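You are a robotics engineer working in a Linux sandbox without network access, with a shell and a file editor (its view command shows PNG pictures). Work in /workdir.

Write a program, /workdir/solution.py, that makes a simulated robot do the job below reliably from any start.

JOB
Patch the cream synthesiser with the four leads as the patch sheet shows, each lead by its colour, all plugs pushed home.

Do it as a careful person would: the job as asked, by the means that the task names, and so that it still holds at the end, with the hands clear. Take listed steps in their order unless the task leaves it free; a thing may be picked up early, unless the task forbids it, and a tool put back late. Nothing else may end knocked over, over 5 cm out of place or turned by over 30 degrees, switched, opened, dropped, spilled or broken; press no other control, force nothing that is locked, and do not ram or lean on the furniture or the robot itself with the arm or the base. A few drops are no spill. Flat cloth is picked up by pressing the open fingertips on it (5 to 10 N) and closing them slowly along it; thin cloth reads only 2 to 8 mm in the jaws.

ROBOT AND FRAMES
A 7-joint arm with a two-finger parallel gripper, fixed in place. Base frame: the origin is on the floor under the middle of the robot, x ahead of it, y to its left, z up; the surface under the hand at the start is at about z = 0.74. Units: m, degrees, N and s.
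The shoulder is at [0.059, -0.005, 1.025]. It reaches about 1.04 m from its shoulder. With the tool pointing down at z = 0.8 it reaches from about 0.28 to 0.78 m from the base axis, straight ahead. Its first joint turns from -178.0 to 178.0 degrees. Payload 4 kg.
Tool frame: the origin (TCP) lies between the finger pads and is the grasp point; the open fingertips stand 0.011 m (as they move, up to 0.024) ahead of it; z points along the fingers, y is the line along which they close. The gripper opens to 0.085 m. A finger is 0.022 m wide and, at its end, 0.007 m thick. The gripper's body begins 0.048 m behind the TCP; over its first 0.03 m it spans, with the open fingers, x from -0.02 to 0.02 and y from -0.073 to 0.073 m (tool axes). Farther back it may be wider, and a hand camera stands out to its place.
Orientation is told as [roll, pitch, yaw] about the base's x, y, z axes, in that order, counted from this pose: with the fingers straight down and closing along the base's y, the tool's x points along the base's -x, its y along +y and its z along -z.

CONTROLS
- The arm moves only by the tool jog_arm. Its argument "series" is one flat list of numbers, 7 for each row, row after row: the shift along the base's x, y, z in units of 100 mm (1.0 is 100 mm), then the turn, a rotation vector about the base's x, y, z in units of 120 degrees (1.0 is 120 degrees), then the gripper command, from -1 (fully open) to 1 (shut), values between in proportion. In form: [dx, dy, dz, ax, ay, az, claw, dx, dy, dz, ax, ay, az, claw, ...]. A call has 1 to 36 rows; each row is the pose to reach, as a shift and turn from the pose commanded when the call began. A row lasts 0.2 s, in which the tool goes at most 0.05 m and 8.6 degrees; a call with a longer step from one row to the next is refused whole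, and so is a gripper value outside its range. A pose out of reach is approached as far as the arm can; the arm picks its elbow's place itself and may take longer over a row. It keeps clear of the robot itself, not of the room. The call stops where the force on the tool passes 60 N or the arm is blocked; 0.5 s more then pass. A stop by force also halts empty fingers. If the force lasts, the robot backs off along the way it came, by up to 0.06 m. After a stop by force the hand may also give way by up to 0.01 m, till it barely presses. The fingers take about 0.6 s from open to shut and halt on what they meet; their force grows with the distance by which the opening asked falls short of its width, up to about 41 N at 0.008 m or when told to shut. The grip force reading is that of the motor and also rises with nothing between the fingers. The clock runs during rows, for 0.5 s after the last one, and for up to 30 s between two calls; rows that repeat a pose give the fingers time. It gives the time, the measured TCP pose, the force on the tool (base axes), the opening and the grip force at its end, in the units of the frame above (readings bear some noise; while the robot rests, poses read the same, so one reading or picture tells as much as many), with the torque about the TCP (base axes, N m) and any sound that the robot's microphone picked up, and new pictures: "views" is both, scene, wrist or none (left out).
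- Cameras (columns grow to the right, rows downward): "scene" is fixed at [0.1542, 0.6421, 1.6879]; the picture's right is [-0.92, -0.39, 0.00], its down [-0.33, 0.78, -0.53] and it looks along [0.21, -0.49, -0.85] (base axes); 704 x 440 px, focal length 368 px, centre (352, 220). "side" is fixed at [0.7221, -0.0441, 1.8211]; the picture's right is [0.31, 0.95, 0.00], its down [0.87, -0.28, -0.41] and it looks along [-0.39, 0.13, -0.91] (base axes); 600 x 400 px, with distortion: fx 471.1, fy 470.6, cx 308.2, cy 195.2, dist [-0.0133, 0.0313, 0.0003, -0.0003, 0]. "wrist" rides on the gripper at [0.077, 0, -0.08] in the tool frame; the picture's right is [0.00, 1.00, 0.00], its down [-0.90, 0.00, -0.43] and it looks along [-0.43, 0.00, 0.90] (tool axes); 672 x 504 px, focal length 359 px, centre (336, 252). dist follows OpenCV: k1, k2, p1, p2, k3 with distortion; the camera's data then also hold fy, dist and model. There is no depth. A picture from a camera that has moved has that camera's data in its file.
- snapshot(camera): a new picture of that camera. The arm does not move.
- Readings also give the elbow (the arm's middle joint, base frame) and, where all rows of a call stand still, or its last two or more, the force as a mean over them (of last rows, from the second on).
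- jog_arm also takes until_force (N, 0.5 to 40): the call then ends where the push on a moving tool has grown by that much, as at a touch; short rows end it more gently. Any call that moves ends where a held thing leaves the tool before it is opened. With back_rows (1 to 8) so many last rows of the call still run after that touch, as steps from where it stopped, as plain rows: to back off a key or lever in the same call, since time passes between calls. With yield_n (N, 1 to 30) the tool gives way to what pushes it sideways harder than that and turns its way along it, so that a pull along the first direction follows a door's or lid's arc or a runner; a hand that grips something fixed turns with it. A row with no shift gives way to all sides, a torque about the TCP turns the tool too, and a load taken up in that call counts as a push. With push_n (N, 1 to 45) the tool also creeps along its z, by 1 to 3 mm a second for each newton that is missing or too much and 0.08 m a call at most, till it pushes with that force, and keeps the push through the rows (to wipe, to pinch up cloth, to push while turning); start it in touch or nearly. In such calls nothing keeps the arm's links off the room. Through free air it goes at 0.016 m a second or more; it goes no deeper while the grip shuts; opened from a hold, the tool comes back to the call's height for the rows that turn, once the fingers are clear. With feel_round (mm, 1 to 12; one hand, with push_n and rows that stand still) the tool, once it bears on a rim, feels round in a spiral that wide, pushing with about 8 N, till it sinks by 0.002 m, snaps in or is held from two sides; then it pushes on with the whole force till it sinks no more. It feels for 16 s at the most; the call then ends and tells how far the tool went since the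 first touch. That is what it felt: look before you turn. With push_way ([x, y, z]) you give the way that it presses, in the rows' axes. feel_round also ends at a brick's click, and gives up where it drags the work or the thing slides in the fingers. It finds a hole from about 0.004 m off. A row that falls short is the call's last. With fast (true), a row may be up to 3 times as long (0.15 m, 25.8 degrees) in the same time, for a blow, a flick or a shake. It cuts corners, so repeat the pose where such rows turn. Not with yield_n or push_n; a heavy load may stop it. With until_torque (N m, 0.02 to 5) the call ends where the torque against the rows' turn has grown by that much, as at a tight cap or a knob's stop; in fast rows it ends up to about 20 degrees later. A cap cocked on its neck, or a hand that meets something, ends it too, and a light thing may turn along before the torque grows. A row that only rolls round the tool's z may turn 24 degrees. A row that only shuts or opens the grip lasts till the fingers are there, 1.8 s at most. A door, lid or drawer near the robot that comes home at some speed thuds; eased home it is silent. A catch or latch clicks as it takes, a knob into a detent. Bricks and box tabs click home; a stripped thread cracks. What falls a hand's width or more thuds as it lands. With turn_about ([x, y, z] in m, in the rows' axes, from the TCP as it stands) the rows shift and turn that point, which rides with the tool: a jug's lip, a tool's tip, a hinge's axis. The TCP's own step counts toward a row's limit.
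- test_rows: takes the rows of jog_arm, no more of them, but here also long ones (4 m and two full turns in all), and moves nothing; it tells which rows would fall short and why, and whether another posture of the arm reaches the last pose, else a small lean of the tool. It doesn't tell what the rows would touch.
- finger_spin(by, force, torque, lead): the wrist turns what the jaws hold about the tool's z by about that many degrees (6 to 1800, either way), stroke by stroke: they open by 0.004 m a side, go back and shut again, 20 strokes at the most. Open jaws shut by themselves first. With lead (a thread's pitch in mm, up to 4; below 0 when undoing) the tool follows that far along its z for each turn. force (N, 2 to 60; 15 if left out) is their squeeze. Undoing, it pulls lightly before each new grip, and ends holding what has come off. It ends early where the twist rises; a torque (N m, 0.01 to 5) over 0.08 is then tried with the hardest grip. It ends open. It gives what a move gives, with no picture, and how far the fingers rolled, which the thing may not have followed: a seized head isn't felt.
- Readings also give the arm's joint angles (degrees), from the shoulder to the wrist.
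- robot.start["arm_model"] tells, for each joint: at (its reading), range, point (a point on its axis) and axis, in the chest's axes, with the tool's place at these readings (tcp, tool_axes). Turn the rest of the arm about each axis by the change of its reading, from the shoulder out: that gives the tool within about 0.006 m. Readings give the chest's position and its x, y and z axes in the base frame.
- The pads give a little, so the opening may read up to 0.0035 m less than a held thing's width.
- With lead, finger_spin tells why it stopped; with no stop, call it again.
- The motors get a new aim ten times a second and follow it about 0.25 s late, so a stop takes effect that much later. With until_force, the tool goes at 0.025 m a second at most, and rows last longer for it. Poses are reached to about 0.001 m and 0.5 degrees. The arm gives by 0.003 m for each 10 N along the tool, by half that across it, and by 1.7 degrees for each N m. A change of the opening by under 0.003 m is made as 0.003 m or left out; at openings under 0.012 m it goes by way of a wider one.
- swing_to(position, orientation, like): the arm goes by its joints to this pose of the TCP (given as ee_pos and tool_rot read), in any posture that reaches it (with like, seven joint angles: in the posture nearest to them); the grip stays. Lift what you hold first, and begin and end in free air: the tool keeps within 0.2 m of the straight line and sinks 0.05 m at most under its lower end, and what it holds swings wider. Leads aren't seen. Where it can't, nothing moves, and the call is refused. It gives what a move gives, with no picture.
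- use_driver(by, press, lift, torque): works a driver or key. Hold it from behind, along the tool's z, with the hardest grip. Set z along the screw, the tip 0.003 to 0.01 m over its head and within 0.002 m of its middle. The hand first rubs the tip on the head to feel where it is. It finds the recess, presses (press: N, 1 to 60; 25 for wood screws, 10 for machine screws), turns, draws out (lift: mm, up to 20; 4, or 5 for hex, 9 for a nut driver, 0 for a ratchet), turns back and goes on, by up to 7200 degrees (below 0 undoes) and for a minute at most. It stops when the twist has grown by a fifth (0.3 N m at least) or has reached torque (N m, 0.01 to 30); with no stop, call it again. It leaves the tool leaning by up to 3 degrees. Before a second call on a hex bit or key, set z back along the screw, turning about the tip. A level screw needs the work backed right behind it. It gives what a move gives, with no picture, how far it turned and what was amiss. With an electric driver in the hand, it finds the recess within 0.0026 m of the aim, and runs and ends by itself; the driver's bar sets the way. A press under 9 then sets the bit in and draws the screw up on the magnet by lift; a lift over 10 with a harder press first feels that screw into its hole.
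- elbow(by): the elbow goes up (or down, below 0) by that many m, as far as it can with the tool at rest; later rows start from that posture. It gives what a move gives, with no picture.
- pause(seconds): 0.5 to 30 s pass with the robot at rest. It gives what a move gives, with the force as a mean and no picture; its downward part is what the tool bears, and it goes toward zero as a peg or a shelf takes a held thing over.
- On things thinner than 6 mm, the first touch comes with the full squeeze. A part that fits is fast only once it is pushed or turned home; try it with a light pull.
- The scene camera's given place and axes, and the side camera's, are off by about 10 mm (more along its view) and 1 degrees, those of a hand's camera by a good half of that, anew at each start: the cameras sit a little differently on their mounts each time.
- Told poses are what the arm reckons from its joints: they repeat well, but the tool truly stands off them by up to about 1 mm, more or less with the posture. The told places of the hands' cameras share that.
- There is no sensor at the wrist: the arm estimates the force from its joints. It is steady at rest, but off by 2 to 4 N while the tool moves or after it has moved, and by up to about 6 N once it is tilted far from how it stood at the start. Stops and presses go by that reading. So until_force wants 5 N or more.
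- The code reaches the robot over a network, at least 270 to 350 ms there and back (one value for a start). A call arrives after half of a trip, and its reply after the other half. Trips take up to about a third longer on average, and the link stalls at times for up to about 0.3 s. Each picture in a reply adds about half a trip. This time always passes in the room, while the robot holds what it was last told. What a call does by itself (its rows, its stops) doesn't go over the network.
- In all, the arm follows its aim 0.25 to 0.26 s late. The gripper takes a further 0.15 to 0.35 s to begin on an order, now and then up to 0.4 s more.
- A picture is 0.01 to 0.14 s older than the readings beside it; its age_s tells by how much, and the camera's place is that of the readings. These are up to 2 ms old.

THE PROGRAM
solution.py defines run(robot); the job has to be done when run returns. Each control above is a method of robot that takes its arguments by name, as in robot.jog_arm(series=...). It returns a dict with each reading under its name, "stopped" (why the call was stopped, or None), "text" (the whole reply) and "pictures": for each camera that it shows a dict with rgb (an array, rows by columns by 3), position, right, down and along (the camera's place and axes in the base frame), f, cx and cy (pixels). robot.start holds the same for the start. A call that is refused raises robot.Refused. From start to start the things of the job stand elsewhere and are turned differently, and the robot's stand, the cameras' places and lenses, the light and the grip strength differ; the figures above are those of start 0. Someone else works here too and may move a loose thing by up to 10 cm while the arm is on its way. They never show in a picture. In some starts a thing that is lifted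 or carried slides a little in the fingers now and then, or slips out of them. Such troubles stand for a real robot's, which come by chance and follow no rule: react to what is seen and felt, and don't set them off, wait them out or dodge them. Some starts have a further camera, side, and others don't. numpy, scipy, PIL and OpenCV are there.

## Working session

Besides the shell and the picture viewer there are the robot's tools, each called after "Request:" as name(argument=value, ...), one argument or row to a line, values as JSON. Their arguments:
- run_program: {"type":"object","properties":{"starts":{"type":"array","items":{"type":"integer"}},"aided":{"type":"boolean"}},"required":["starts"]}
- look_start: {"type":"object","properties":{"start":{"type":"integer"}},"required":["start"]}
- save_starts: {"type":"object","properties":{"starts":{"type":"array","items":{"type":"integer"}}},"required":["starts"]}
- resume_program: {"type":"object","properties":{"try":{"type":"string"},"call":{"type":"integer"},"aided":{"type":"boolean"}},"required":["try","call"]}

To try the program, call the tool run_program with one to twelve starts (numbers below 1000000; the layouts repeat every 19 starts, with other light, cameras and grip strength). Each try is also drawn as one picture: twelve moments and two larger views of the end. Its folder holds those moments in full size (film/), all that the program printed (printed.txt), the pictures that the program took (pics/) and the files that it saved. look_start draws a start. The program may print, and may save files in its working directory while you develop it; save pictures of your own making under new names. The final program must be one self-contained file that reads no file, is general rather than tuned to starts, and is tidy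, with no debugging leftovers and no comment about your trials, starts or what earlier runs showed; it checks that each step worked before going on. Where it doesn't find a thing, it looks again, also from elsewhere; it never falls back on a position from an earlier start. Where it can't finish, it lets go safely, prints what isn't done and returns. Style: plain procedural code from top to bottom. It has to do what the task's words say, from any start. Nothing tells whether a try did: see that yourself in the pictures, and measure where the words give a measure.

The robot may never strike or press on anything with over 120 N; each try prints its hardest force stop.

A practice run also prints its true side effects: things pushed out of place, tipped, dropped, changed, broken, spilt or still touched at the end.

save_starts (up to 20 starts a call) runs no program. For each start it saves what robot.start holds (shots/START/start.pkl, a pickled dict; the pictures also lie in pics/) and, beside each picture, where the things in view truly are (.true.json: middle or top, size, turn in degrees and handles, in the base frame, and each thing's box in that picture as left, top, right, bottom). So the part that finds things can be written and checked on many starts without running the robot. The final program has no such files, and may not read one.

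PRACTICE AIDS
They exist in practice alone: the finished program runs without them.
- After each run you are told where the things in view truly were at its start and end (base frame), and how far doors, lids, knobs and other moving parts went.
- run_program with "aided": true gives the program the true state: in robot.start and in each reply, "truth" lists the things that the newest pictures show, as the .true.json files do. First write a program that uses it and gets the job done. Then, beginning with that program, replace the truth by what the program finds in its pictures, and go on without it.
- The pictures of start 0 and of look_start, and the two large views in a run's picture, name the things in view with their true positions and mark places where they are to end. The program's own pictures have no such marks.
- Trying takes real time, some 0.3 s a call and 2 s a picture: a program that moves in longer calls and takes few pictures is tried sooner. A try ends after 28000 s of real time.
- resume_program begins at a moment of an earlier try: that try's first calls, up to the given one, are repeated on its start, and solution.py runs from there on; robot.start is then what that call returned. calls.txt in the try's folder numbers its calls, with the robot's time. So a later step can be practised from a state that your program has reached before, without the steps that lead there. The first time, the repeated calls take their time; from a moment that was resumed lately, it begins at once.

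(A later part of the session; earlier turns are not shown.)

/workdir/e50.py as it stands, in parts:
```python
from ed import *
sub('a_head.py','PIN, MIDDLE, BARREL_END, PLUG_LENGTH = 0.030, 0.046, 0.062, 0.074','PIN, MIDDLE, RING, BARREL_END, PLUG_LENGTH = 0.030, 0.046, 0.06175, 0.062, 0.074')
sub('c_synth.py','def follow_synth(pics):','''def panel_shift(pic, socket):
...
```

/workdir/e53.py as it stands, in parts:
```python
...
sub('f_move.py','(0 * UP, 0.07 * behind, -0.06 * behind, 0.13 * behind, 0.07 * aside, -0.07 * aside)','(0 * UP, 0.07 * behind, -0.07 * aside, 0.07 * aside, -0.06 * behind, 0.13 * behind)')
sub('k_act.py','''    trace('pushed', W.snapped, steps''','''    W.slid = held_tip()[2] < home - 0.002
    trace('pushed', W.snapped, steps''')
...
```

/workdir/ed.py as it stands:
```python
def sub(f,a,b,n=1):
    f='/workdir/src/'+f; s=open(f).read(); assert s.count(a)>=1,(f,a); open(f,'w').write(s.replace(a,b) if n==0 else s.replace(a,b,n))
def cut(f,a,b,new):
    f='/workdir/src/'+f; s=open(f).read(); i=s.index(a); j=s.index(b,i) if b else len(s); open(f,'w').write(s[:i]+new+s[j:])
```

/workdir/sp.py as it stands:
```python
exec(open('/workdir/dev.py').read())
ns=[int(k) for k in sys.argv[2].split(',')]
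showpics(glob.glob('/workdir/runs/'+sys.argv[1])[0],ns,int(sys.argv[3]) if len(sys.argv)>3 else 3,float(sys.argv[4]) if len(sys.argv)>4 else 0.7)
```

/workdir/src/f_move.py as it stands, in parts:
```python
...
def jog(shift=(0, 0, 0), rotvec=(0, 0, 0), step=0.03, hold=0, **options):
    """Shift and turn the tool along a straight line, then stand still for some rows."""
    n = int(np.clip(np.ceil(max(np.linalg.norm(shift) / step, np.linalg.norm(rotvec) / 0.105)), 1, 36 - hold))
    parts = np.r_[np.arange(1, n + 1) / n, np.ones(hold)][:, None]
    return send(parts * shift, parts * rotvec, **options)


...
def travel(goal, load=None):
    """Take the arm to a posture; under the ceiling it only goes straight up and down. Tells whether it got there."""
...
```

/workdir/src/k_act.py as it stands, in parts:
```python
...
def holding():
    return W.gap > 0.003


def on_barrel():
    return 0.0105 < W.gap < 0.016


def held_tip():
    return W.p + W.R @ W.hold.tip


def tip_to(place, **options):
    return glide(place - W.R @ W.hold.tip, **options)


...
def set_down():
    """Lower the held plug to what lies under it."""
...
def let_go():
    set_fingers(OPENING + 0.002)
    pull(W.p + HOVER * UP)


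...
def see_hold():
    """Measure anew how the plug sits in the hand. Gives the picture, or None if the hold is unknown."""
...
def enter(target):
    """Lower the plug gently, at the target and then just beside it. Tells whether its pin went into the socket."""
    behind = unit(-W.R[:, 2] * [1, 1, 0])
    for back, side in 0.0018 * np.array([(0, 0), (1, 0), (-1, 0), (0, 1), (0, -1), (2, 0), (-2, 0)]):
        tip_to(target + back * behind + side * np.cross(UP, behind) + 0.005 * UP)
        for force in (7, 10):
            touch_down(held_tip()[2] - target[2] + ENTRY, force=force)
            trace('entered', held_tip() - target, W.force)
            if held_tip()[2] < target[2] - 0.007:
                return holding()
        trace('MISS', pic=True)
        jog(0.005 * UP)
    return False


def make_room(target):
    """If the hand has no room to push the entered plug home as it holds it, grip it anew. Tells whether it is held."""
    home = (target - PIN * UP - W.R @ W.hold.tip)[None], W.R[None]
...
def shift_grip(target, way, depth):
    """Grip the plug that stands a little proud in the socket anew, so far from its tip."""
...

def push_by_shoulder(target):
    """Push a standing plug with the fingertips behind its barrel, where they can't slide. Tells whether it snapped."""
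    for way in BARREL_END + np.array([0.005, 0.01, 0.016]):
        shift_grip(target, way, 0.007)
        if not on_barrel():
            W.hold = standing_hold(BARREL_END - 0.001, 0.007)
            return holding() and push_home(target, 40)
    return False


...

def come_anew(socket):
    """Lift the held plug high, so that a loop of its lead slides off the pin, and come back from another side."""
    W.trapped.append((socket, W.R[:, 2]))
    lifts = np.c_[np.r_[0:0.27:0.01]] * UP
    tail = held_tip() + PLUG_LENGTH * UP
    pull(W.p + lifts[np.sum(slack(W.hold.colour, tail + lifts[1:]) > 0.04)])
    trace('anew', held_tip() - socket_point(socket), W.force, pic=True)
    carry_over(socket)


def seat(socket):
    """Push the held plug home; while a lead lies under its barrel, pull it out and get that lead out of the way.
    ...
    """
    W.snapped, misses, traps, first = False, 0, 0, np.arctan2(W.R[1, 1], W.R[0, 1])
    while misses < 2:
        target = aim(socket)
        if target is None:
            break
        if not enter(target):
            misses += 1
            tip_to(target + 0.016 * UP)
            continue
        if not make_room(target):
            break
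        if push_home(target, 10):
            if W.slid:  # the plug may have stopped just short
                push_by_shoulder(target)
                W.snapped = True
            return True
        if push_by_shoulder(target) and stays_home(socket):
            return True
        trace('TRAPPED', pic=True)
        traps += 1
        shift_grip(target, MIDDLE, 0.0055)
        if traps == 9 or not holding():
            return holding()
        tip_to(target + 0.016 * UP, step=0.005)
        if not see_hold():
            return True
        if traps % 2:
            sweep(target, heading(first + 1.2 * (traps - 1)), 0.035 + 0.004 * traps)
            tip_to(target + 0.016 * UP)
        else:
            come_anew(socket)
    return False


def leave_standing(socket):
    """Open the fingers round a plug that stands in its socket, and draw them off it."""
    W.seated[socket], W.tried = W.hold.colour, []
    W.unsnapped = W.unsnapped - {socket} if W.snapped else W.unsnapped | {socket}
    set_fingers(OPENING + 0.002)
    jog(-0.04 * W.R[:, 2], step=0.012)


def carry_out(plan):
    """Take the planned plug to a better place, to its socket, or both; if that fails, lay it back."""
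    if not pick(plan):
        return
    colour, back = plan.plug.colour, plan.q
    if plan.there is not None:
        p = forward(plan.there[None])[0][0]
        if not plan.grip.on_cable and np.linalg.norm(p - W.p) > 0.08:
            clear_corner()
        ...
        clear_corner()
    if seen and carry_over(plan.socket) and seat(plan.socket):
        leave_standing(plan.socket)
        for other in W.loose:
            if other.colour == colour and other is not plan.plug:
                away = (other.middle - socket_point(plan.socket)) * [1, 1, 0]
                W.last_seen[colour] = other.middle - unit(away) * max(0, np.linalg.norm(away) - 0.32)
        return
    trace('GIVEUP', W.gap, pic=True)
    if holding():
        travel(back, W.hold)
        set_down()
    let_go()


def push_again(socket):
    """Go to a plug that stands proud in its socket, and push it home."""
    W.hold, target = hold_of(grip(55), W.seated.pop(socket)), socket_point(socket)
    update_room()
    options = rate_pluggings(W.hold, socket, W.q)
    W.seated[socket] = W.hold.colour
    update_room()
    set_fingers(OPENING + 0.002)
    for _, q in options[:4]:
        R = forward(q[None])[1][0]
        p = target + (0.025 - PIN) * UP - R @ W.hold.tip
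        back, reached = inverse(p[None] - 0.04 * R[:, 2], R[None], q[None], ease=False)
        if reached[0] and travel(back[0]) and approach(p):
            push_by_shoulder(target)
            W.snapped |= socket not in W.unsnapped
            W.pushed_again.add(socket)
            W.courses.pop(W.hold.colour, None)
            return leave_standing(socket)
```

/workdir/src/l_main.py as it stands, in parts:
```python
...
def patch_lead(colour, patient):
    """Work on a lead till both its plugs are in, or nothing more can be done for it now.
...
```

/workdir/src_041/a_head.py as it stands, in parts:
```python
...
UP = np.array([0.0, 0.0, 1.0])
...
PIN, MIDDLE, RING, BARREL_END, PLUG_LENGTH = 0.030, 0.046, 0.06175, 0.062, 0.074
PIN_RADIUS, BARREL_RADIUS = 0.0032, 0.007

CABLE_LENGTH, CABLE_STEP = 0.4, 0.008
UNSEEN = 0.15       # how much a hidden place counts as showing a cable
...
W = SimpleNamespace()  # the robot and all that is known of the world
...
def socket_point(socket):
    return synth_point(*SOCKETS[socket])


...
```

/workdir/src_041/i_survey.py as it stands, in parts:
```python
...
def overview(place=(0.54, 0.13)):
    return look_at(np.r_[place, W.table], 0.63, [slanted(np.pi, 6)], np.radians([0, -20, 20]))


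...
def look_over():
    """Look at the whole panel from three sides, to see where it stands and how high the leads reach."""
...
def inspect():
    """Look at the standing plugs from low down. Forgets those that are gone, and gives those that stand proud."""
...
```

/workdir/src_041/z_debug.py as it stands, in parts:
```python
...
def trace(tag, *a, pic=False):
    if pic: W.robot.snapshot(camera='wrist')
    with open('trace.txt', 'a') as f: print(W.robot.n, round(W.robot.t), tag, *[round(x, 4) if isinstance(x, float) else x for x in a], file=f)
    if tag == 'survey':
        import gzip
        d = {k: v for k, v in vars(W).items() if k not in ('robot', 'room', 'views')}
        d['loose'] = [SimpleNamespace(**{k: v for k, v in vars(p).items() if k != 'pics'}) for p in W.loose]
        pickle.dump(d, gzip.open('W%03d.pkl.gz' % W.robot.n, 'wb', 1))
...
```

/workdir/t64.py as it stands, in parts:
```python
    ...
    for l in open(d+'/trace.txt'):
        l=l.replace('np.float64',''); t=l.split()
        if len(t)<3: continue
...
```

```bash
cd /workdir; cat > e54.py <<'EOF'
from ed import *
sub('k_act.py','''        trace('MISS', pic=True)
        jog(0.005 * UP)
    return False
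''','''        trace('MISS', pic=True)
        misjudged = held_tip()[2] < target[2] - 0.003  # the pin is on the panel, so the hold isn't as it seemed
        jog(0.005 * UP)
        if misjudged:
            break
    return False
''')
sub('k_act.py','def come_anew(socket):','''def draw_out(target):
    """Pull a plug that stands proud straight out of its socket. Tells whether it is out and held by its barrel."""
    for way in MIDDLE + np.array([0.0, 0.007, 0.004]):
        shift_grip(target, way, 0.0055)
        if not holding():
            break
        for _ in range(2):  # the move ends early if a pinched lead slips out of the fingers
            if on_barrel() and held_tip()[2] < target[2] + 0.014:
                tip_to(target + 0.016 * UP, step=0.005)
        if on_barrel() and see_hold() and held_tip()[2] > target[2] + 0.005:
            return True
        trace('NOTOUT', W.gap, held_tip() - target, pic=True)
    return False


def come_anew(socket):''')
sub('k_act.py','''            tip_to(target + 0.016 * UP)
            continue
''','''            tip_to(target + 0.016 * UP)
            if misses == 1 and W.hold.quality < 0.65:  # its lead hides the plug
                come_anew(socket)
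            continue
''')
cut('k_act.py','''        shift_grip(target, MIDDLE, 0.0055)
        if traps == 9''','        if traps % 2:','''        if traps == 9 or not draw_out(target):
            return holding()
''')
cut('k_act.py','''            push_by_shoulder(target)
            W.snapped |= socket''','','''            W.pushed_again.add(socket)
            W.courses.pop(W.hold.colour, None)
            W.snapped = push_by_shoulder(target) or socket not in W.unsnapped
            if not W.snapped and draw_out(target):
                del W.seated[socket]
                come_anew(socket)
                if not seat(socket):
                    return give_up(W.q)
            return leave_standing(socket)
''')
sub('k_act.py','''    """Go to a plug that stands proud in its socket, and push it home."""''','''    """Go to a plug that stands proud in its socket and push it home; if it has never snapped, plug it in anew."""''')
sub('k_act.py','''    trace('GIVEUP', W.gap, pic=True)
    if holding():
        travel(back, W.hold)
        set_down()
    let_go()
''','''    give_up(back)
''')
sub('k_act.py','def carry_out(plan):','''def give_up(back):
    """Lay the held plug down from the given posture, and let go."""
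    trace('GIVEUP', W.gap, pic=True)
    if holding():
        travel(back, W.hold)
        set_down()
    let_go()


def carry_out(plan):''')
EOF
python3 e54.py; python3 tidy.py; sed -n '/^def seat/,$p' src/k_act.py
cat > c1.py <<'EOF'
def go():
    W.views=[]; W.tugged=False; W.pushed_again=set(); W.slid=False
    s=(1,1); target=socket_point(s); W.opening=0.0
    ok=draw_out(target); trace('drawn',ok,W.gap,held_tip()-target,pic=True)
    if ok:
        come_anew(s)
        if seat(s): leave_standing(s)
        else: give_up(W.q)
    else: leave_standing(s)
    look_over(); trace('proud',inspect())
    overview()
EOF
python3 mkres.py c1.py 041_start119:528
```

```text
2077 lines; longest 124
def seat(socket):
    """Push the held plug home; while a lead lies under its barrel, pull it out and get that lead out of the way.

    Tells whether the plug ends in the socket. W.snapped tells whether it is home.
    """
    W.snapped, misses, traps, first = False, 0, 0, np.arctan2(W.R[1, 1], W.R[0, 1])
    while misses < 2:
        target = aim(socket)
        if target is None:
            break
        if not enter(target):
            misses += 1
            tip_to(target + 0.016 * UP)
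            if misses == 1 and W.hold.quality < 0.65:  # its lead hides the plug
                come_anew(socket)
            continue
        if not make_room(target):
            break
        if push_home(target, 10):
            if W.slid:  # the plug may have stopped just short
                push_by_shoulder(target)
                W.snapped = True
            return True
        if push_by_shoulder(target) and stays_home(socket):
            return True
        trace('TRAPPED', pic=True)
        traps += 1
        if traps == 9 or not draw_out(target):
            return holding()
        if traps % 2:
            sweep(target, heading(first + 1.2 * (traps - 1)), 0.035 + 0.004 * traps)
            tip_to(target + 0.016 * UP)
        else:
            come_anew(socket)
    return False


def leave_standing(socket):
    """Open the fingers round a plug that stands in its socket, and draw them off it."""
    W.seated[socket], W.tried = W.hold.colour, []
    W.unsnapped = W.unsnapped - {socket} if W.snapped else W.unsnapped | {socket}
    set_fingers(OPENING + 0.002)
    jog(-0.04 * W.R[:, 2], step=0.012)


def give_up(back):
    """Lay the held plug down from the given posture, and let go."""
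    trace('GIVEUP', W.gap, pic=True)
    if holding():
        travel(back, W.hold)
        set_down()
    let_go()


def carry_out(plan):
    """Take the planned plug to a better place, to its socket, or both; if that fails, lay it back."""
    if not pick(plan):
        return
    colour, back = plan.plug.colour, plan.q
    if plan.there is not None:
        p = forward(plan.there[None])[0][0]
        if not plan.grip.on_cable and np.linalg.norm(p - W.p) > 0.08:
            clear_corner()
        arrived = pull(p) if plan.hoist else travel(plan.there, W.hold)
        trace('carried', arrived, W.gap)
        set_down()
        back = plan.there if arrived else back
        if not (arrived and plan.socket and lean_over(plan.grip)):
            W.moves[colour] += 1
            return let_go()
    seen = on_barrel() and see_hold()
    if seen:
        clear_corner()
    if seen and carry_over(plan.socket) and seat(plan.socket):
        leave_standing(plan.socket)
        for other in W.loose:
            if other.colour == colour and other is not plan.plug:
                away = (other.middle - socket_point(plan.socket)) * [1, 1, 0]
                W.last_seen[colour] = other.middle - unit(away) * max(0, np.linalg.norm(away) - 0.32)
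        return
    give_up(back)


def push_again(socket):
    """Go to a plug that stands proud in its socket and push it home; if it has never snapped, plug it in anew."""
    W.hold, target = hold_of(grip(55), W.seated.pop(socket)), socket_point(socket)
    update_room()
    options = rate_pluggings(W.hold, socket, W.q)
    W.seated[socket] = W.hold.colour
    update_room()
    set_fingers(OPENING + 0.002)
    for _, q in options[:4]:
        R = forward(q[None])[1][0]
        p = target + (0.025 - PIN) * UP - R @ W.hold.tip
        back, reached = inverse(p[None] - 0.04 * R[:, 2], R[None], q[None], ease=False)
        if reached[0] and travel(back[0]) and approach(p):
            W.pushed_again.add(socket)
            W.courses.pop(W.hold.colour, None)
            W.snapped = push_by_shoulder(target) or socket not in W.unsnapped
            if not W.snapped and draw_out(target):
                del W.seated[socket]
                come_anew(socket)
                if not seat(socket):
                    return give_up(W.q)
            return leave_standing(socket)
2164 solution.py
```

```bash
cd /workdir; cat > e55.py <<'EOF'
from ed import *
cut('k_act.py','def draw_out','def come_anew','''def draw_out(target):
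    """Pull a plug that stands proud straight out of its socket. Tells whether it is out and held by its barrel."""
    for way in MIDDLE + np.array([0.0, 0.007, 0.004]):
        shift_grip(target, way, 0.0055)
        if not holding():
            break
        for _ in range(3):  # the plug may slide in the fingers, and the move ends if a pinched lead slips out of them
            tip_to(target + 0.016 * UP, step=0.005)
            trace('drew', W.gap, held_tip() - target, W.force)
            if not on_barrel():
                break
            see_hold()
            if held_tip()[2] > target[2] + 0.01:
                return True
    return False


''')
EOF
python3 e55.py; python3 tidy.py; python3 mkres.py c1.py 041_start119:528
```

```text
2079 lines; longest 124
2166 solution.py
```

Request:
resume_program(
  try="041_start119",
  call=528,
  aided=true,
)

```text
start 119: the program ran to its end; ended at 1195 s after 34 calls; force stops 0; side effects: none; picture: runs/042_start119/film.png
truly, at the start (base frame, m): red patch lead middle [0.434, 0.594, 0.744]; red patch plug middle [0.318, 0.53, 0.747], turned 116.0 degrees; red patch plug middle [0.304, 0.568, 0.747], turned -75.0 degrees; blue patch lead middle [0.548, -0.069, 0.743]; blue patch plug middle [0.414, -0.067, 0.747], turned -121.0 degrees; blue patch plug middle [0.421, -0.028, 0.747], turned -120.0 degrees; yellow patch lead middle [0.428, -0.028, 0.745]; yellow patch plug middle [0.293, -0.033, 0.747], turned 81.0 degrees; yellow patch plug middle [0.3, 0.007, 0.747], turned 81.0 degrees; green patch lead middle [0.473, -0.127, 0.746]; green patch plug middle [0.363, -0.201, 0.747], turned -72.0 degrees; green patch plug middle [0.344, -0.165, 0.747], turned -65.0 degrees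; patch synthesiser filter knob middle [0.495, 0.28, 0.807], turned to 135.0 degrees (shut 0.0, open 270.0); patch synthesiser modulator knob middle [0.487, 0.196, 0.807], turned to 135.0 degrees (shut 0.0, open 270.0); patch synthesiser oscillator knob middle [0.504, 0.365, 0.807], turned to 135.0 degrees (shut 0.0, open 270.0); patch synthesiser amplifier knob middle [0.479, 0.111, 0.807], turned to 135.0 degrees (shut 0.0, open 270.0)
truly, at the end (base frame, m): red patch lead middle [0.429, 0.364, 0.832]; red patch plug middle [0.449, 0.285, 0.805], turned 147.0 degrees; red patch plug middle [0.457, 0.369, 0.805], turned -50.0 degrees; blue patch lead middle [0.426, 0.224, 0.824]; blue patch plug middle [0.433, 0.115, 0.805], turned 113.0 degrees; blue patch plug middle [0.431, 0.274, 0.809], turned -165.0 degrees; yellow patch lead middle [0.375, 0.218, 0.859]; yellow patch plug middle [0.345, 0.124, 0.805], turned 147.0 degrees; yellow patch plug middle [0.441, 0.2, 0.805], turned -11.0 degrees; green patch lead middle [0.475, -0.131, 0.744]; green patch plug middle [0.361, -0.198, 0.747], turned -67.0 degrees; green patch plug middle [0.344, -0.163, 0.747], turned -67.0 degrees
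truly, parts that move: patch synthesiser filter knob turns from 0 (shut) to 270 (open) degrees: 135 at the start, 135 to 135 on the way, 135 at the end; patch synthesiser modulator knob turns from 0 (shut) to 270 (open) degrees: 135 at the start, 135 to 135 on the way, 135 at the end; patch synthesiser oscillator knob turns from 0 (shut) to 270 (open) degrees: 135 at the start, 135 to 135 on the way, 135 at the end; patch synthesiser amplifier knob turns from 0 (shut) to 270 (open) degrees: 135 at the start, 135 to 135 on the way, 135 at the end
```

```bash
cd /workdir; sed 's/np.float64//g;s/array//g' runs/042_start119/trace.txt | cut -c1-200; python3 sp.py 042_start119 4,8,10,12,14,25 3 0.7
```

```text
4 1126 shifted 0.046 0.0131 [3.  1.8 0.7]
5 1129 TEXT stopped in row 3: the held thing left the tool; the commanded pose is now the measured one 
5 1129 drew 0.0148 [-0.001  -0.0008 -0.0289] [ 0.4 -0.6 -1.6]
6 1129 hold 0.5336 [ 0.0193 -0.0013  0.0573] 60.5868
7 1132 drew 0.0164 [0.0006 0.0001 0.0167] [ 0.6 -0.2 -1.7]
11 1137 shifted 0.053 0.0 [ 0.1 -1.6  0.1]
12 1137 drawn False 0.0 [-0.0004 -0.0004 -0.0256]
22 1165 wires 3 {'yellow': 0.09, 'red': 0.071, 'blue': 0.081}
32 1189 inspect 4 [((3, 2), (-0.0005), (0.535)), ((2, 0), (0.0005), (0.5996)), ((0, 0), (0.0005), (0.624)), ((1, 0), (0.0005), (0.6263)), ((3, 0), (0.0015), (0.6496)), ((1, 1), (0.003), (0.2965))]
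32 1189 ring (3, 2) 0.0005
32 1189 ring (2, 0) 0.0003
32 1189 ring (0, 0) 0.0
32 1189 ring (1, 0) 0.0
32 1189 ring (3, 0) 0.0008
32 1189 proud [(3, 0)]
34 1194 swingforce [2.2 2.2 2.6 2.9 3.1]
```

View /workdir/v/a.png

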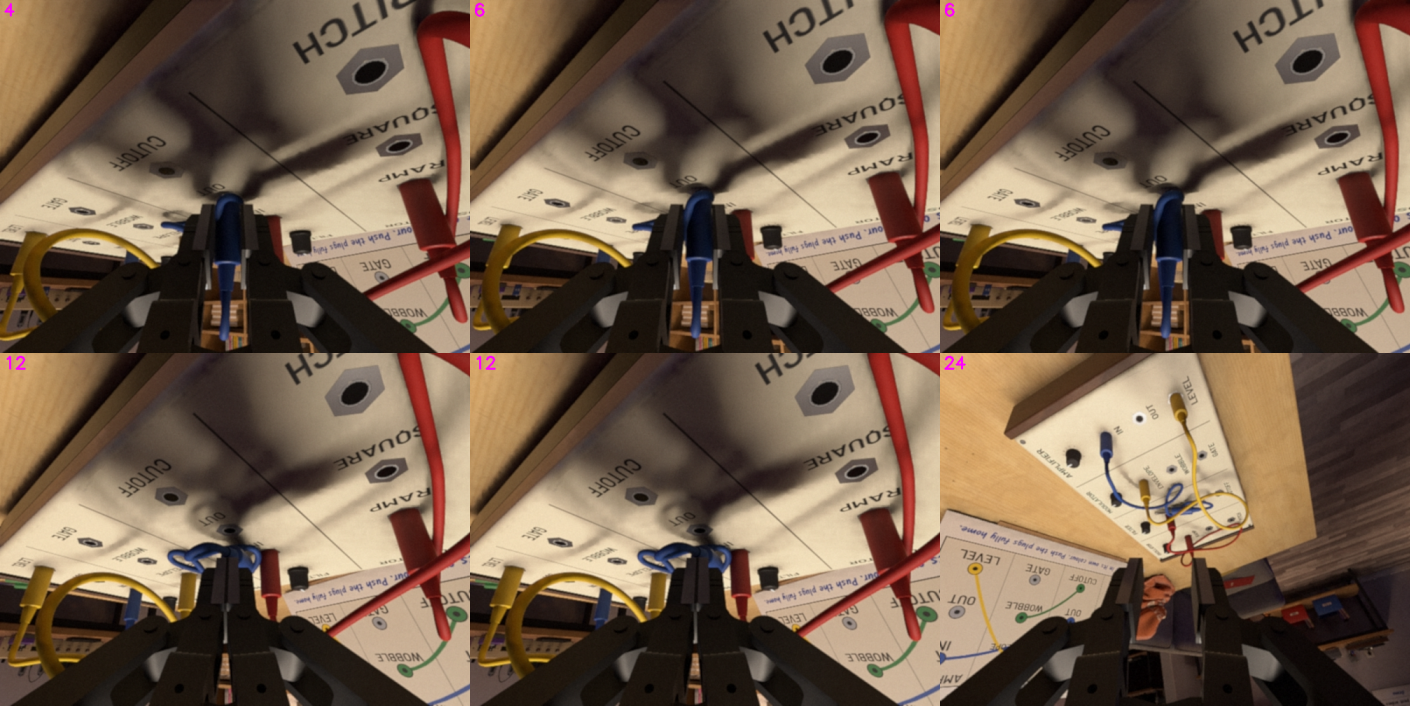

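```bash
cd /workdir; cat > e56.py <<'EOF'
from ed import *
sub('k_act.py','''            if not on_barrel():
                break
            see_hold()
''','''            if W.gap < THINNEST_BARREL:
                break
            see_hold()
''')
sub('k_act.py','return 0.0105 < W.gap < 0.016','return THINNEST_BARREL < W.gap < 0.016')
sub('a_head.py','PIN_RADIUS, BARREL_RADIUS = 0.0032, 0.007\n','PIN_RADIUS, BARREL_RADIUS = 0.0032, 0.007\nTHINNEST_BARREL = 0.0105  # the least opening that the fingers read round a barrel\n')
EOF
python3 e56.py; python3 tidy.py; cat > c1.py <<'EOF'
def go():
    W.views=[]; W.tugged=False; W.pushed_again=set(); W.slid=False
    s=(1,1); target=socket_point(s); W.opening=0.0
    ok=draw_out(target); trace('drawn',ok,W.gap,held_tip()-target,pic=True)
    back=W.q
    if ok:
        come_anew(s)
        if seat(s): leave_standing(s)
        else: give_up(back)
    else: let_go()
    look_over(); patch_lead('blue',False); trace('proud',inspect())
    overview()
EOF
python3 mkres.py c1.py 041_start119:528
```

```text
2080 lines; longest 124
2167 solution.py
```

Request:
resume_program(
  try="041_start119",
  call=528,
  aided=true,
)

```text
start 119: the program ran to its end; ended at 1524 s after 174 calls; force stops 0; side effects: none; picture: runs/043_start119/film.png
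truly, at the start (base frame, m): red patch lead middle [0.434, 0.594, 0.744]; red patch plug middle [0.318, 0.53, 0.747], turned 116.0 degrees; red patch plug middle [0.304, 0.568, 0.747], turned -75.0 degrees; blue patch lead middle [0.548, -0.069, 0.743]; blue patch plug middle [0.414, -0.067, 0.747], turned -121.0 degrees; blue patch plug middle [0.421, -0.028, 0.747], turned -120.0 degrees; yellow patch lead middle [0.428, -0.028, 0.745]; yellow patch plug middle [0.293, -0.033, 0.747], turned 81.0 degrees; yellow patch plug middle [0.3, 0.007, 0.747], turned 81.0 degrees; green patch lead middle [0.473, -0.127, 0.746]; green patch plug middle [0.363, -0.201, 0.747], turned -72.0 degrees; green patch plug middle [0.344, -0.165, 0.747], turned -65.0 degrees; patch synthesiser filter knob middle [0.495, 0.28, 0.807], turned to 135.0 degrees (shut 0.0, open 270.0); patch synthesiser modulator knob middle [0.487, 0.196, 0.807], turned to 135.0 degrees (shut 0.0, open 270.0); patch synthesiser oscillator knob middle [0.504, 0.365, 0.807], turned to 135.0 degrees (shut 0.0, open 270.0); patch synthesiser amplifier knob middle [0.479, 0.111, 0.807], turned to 135.0 degrees (shut 0.0, open 270.0)
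truly, at the end (base frame, m): red patch lead middle [0.43, 0.364, 0.832]; red patch plug middle [0.449, 0.285, 0.805], turned 146.0 degrees; red patch plug middle [0.458, 0.369, 0.805], turned -50.0 degrees; blue patch lead middle [0.427, 0.237, 0.825]; blue patch plug middle [0.433, 0.115, 0.805], turned 113.0 degrees; blue patch plug middle [0.405, 0.289, 0.805], turned 135.0 degrees; yellow patch lead middle [0.374, 0.218, 0.858]; yellow patch plug middle [0.345, 0.124, 0.805], turned 148.0 degrees; yellow patch plug middle [0.441, 0.2, 0.805], turned -10.0 degrees; green patch lead middle [0.475, -0.131, 0.744]; green patch plug middle [0.361, -0.198, 0.747], turned -67.0 degrees; green patch plug middle [0.344, -0.163, 0.747], turned -67.0 degrees
truly, parts that move: patch synthesiser filter knob turns from 0 (shut) to 270 (open) degrees: 135 at the start, 135 to 135 on the way, 135 at the end; patch synthesiser modulator knob turns from 0 (shut) to 270 (open) degrees: 135 at the start, 135 to 135 on the way, 135 at the end; patch synthesiser oscillator knob turns from 0 (shut) to 270 (open) degrees: 135 at the start, 135 to 135 on the way, 135 at the end; patch synthesiser amplifier knob turns from 0 (shut) to 270 (open) degrees: 135 at the start, 135 to 135 on the way, 135 at the end
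```

```bash
cd /workdir; sed 's/np.float64//g;s/array//g' runs/043_start119/trace.txt | grep -v "holes\|offset" | cut -c1-180 | head -90
```

```text
3 1127 TEXT stopped in row 2: the held thing left the tool; the commanded pose is now the measured one 
4 1127 shifted 0.046 0.0137 [-1.3  0.6  0.6]
5 1129 TEXT stopped in row 4: the held thing left the tool; the commanded pose is now the measured one 
5 1129 drew 0.0144 [-0.0006 -0.0019 -0.0172] [-0.5  1.  -2.7]
6 1129 hold 0.5766 [ 0.02   -0.0007  0.0575] 60.0369
7 1132 drew 0.0 [0.0006 0.0005 0.0155] [ 0.9  0.  -1.9]
11 1137 shifted 0.053 0.0 [-0.1 -0.7  0.6]
12 1137 drawn False 0.0 [-0.0001 -0.0008 -0.026 ]
22 1165 wires 3 {'yellow': 0.085, 'red': 0.132, 'blue': 0.064}
26 1174 survey blue [(([0.4573, 0.2558, 0.8076]), ([-0.98, -0.07,  0.16]), (0.71))]
26 1174 plan 5.8962 (30, False, -10, 0.046) 0.02 True (1, 1) [  9.  62. -30.  53.   1. 101. 154.]
30 1189 again 0.8059 1.0 0.6909
33 1197 gripped 0.0137 [-1.  -0.9  4.3]
41 1214 carried True 0.0137
44 1219 NOLEAN [0.5793 0.1198 0.7543] 0.0137
54 1250 wires 3 {'yellow': 0.089, 'red': 0.15, 'blue': 0.058}
65 1273 survey blue [(([0.5807, 0.1197, 0.7479]), ([-0.38,  0.92, -0.02]), (0.64))]
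65 1273 plan 1.9255 (15, False, 0, 0.046) 0.024 True (1, 1) [  4.  46.  -2.  81. -14.  58. 115.]
70 1292 again 0.6463 1.0 0.6109
75 1302 BLOCKED [0.0023 0.0005 0.0088] [0.1 1.3 3. ]
75 1302 gripped 0.0232 [0.1 1.3 3. ]
77 1307 NOPICK False 0.0232
85 1327 wires 3 {'yellow': 0.092, 'red': 0.117, 'blue': 0.052}
123 1398 survey blue [(([0.5814, 0.1258, 0.748 ]), ([-0.69,  0.72,  0.03]), (0.63))]
123 1398 plan 2.422 (40, False, 0, 0.046) 0.024 False (1, 1) [ -6.  68.  -8.  46. -21.  97. 138.]
128 1420 again 0.7449 1.0 0.6442
131 1428 gripped 0.014 [ 0.8 -1.2  4.4]
133 1431 hold 0.716 [ 0.034  -0.0042  0.0563] 37.8924
143 1450 hold 0.642 [ 0.0339 -0.0023  0.0561] 34.8519
143 1450 aim [0.0009 0.0014 0.0549] 1.8045
145 1454 hold 0.6904 [ 0.0333 -0.002   0.0554] 36.8441
145 1454 aim [ 0.0003 -0.0002  0.0165] 0.6703
147 1459 entered [-0.0006 -0.001  -0.0116] [-1.1 -0.3  3.2]
150 1464 TEXT None : snap
151 1465 pushed True [((8.7), 8), ((6.0), 10), ((3.0), 10)] [ 0.0006 -0.0012 -0.0295] [-1.1 -2.5 14. ]
162 1494 wires 3 {'yellow': 0.087, 'red': 0.133, 'blue': 0.073}
172 1518 inspect 4 [((3, 2), (-0.001), (0.5333)), ((2, 0), (0.0005), (0.5965)), ((0, 0), (0.0), (0.6174)), ((1, 0), (0.0), (0.6609)), ((3, 0), (0.0015), (0.6432)), ((1, 1), (0.0), 
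172 1518 ring (3, 2) 0.0005
172 1518 ring (2, 0) 0.0
172 1518 ring (0, 0) 0.0
172 1518 ring (1, 0) 0.0
172 1518 ring (3, 0) 0.0005
172 1518 ring (1, 1) -0.0002
172 1518 proud []
174 1524 swingforce [3.3 3.3 3.6 3.8 4.8]
```

```bash
cd /workdir && ls && cp -r src src_044 && python3 tidy.py && wc -l solution.py && head -60 solution.py && python3 -c "import ast;ast.parse(open('solution.py').read())" && grep -n -i "debug\|trace\|truth\|open(" solution.py
```

```text
az.py
base.py
build.sh
c1.py
dev.py
e1.py
e10.py
e11.py
e12.py
e2.py
e3.py
e30.py
e4.py
e40.py
e41.py
e42.py
e5.py
e50.py
e51.py
e52.py
e53.py
e54.py
e55.py
e56.py
e6.py
e7.py
e8.py
e9.py
ed.py
fin.py
g1.py
holdbench.pkl
keep_011.py
kin.py
kn.py
mkres.py
mont.py
o1.txt
o2.txt
pics
runs
shots
solution.py
sp.py
src
src_011
src_016
src_017
src_018
src_029
src_033
src_037
src_040
src_041
src_old
src_peel
start0
sy.py
t1.py
t10.py
t11.py
t12.py
t12a.py
t13.py
t14.py
t15.py
t16.py
t17.py
t18.py
t19.py
t2.py
t20.py
t21.py
t22.py
t23.py
t24.py
t25.py
t26.py
t3.py
t30.py
t31.py
t32.py
t33.py
t34.py
t35.py
t36.py
t37.py
t38.py
t39.py
t4.py
t40.py
t41.py
t42.py
t43.py
t44.py
t45.py
t46.py
t47.py
t48.py
t49.py
t5.py
t50.py
t51.py
t52.py
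t53.py
t54.py
t55.py
t56.py
t57.py
t58.py
t59.py
t6.py
t60.py
t61.py
t62.py
t63.py
t64.py
t7.py
t8.py
t9.py
tidy.py
tr.sh
v
x.py
x0.npy
x_data.py
2080 lines; longest 124
2079 solution.py
"""Patch the synthesiser as its patch sheet shows.

Lengths are in metres and in the base frame; angles are in radians unless a name says otherwise.
A plug is told by its tip and by its axis, which points from the cable to the tip.
"""
from types import SimpleNamespace

import cv2
import numpy as np
from scipy import ndimage
from scipy.optimize import least_squares, minimize
from scipy.spatial.transform import Rotation

UP = np.array([0.0, 0.0, 1.0])
TOOL_DOWN = np.diag([-1.0, 1.0, -1.0])
CAMERA_IN_TOOL = np.array([0.077, 0.0, -0.08])
INKS = {"red": (1.0, 0.0), "blue": (-0.45, -0.9), "yellow": (0.15, 1.0), "green": (-0.8, 0.6)}  # in chroma
COLOURS = tuple(INKS)

# The synthesiser in its own frame: u to the right, v to the back, from the middle of its panel.
SYNTH_HEIGHT, NUT = 0.058, 0.0008
SYNTH_HALF = (0.185, 0.105)
SOCKETS = {(col, row): ((col - 1.5) * 0.085, 0.0187 - 0.044 * row) for col in range(4) for row in range(3)}
KNOBS = [((col - 1.5) * 0.085, 0.064) for col in range(4)]

# The sheet: the height of its middle, its lean, and its socket symbols in the order of SOCKETS.
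SHEET_MIDDLE, SHEET_LEAN = 0.133, np.radians(30)
SYMBOL_RIGHT = np.array([(col - 1.5) * 0.0968 for col, _ in SOCKETS])
SYMBOL_UP = np.array([(1 - row) * 0.0714 for _, row in SOCKETS])

# A plug, measured from its tip.
PIN, MIDDLE, RING, BARREL_END, PLUG_LENGTH = 0.030, 0.046, 0.06175, 0.062, 0.074
PIN_RADIUS, BARREL_RADIUS = 0.0032, 0.007
THINNEST_BARREL = 0.0105  # the least opening that the fingers read round a barrel

CABLE_LENGTH, CABLE_STEP = 0.4, 0.008
UNSEEN = 0.15       # how much a hidden place counts as showing a cable

OPENING = 0.024     # of the fingers round a plug
FLOOR_GAP = 0.0008  # least room between the fingertips and what a plug lies on
HOVER = 0.06        # height from which a plug is approached, and to which it is lifted
AIM_HEIGHT = 0.055  # of a plug's tip over its socket when it arrives there
ENTRY = 0.013       # how deep a pin goes into its socket before it is pushed
ARM_STIFFNESS = 2400  # N/m

W = SimpleNamespace()  # the robot and all that is known of the world


# ---------------------------------------------------------------- geometry

def unit(v):
    return np.asarray(v, float) / np.linalg.norm(v)


def heading(angle):
    return np.array([np.cos(angle), np.sin(angle), 0.0])


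def turn(rotvec):
    return Rotation.from_rotvec(rotvec).as_matrix()
1052:def trace_cable(pics, colour, start, direction, length):
1078:    course, sure = trace_cable(pics, plug.colour, plug.tip - PLUG_LENGTH * plug.axis, -plug.axis, length)
1136:        traces = [trace_cable(pics, colour, anchor, UP, CABLE_LENGTH) for anchor in anchors(colour)]
1137:        points = np.concatenate([course[sure.min(0) > 0.15] for course, sure in traces])
1139:        if len(traces) == 1 and len(pics) == 3 and traces[0][1].min(0)[-10:].mean() > 0.4:
1140:            W.last_seen[colour] = traces[0][0][-1]
```

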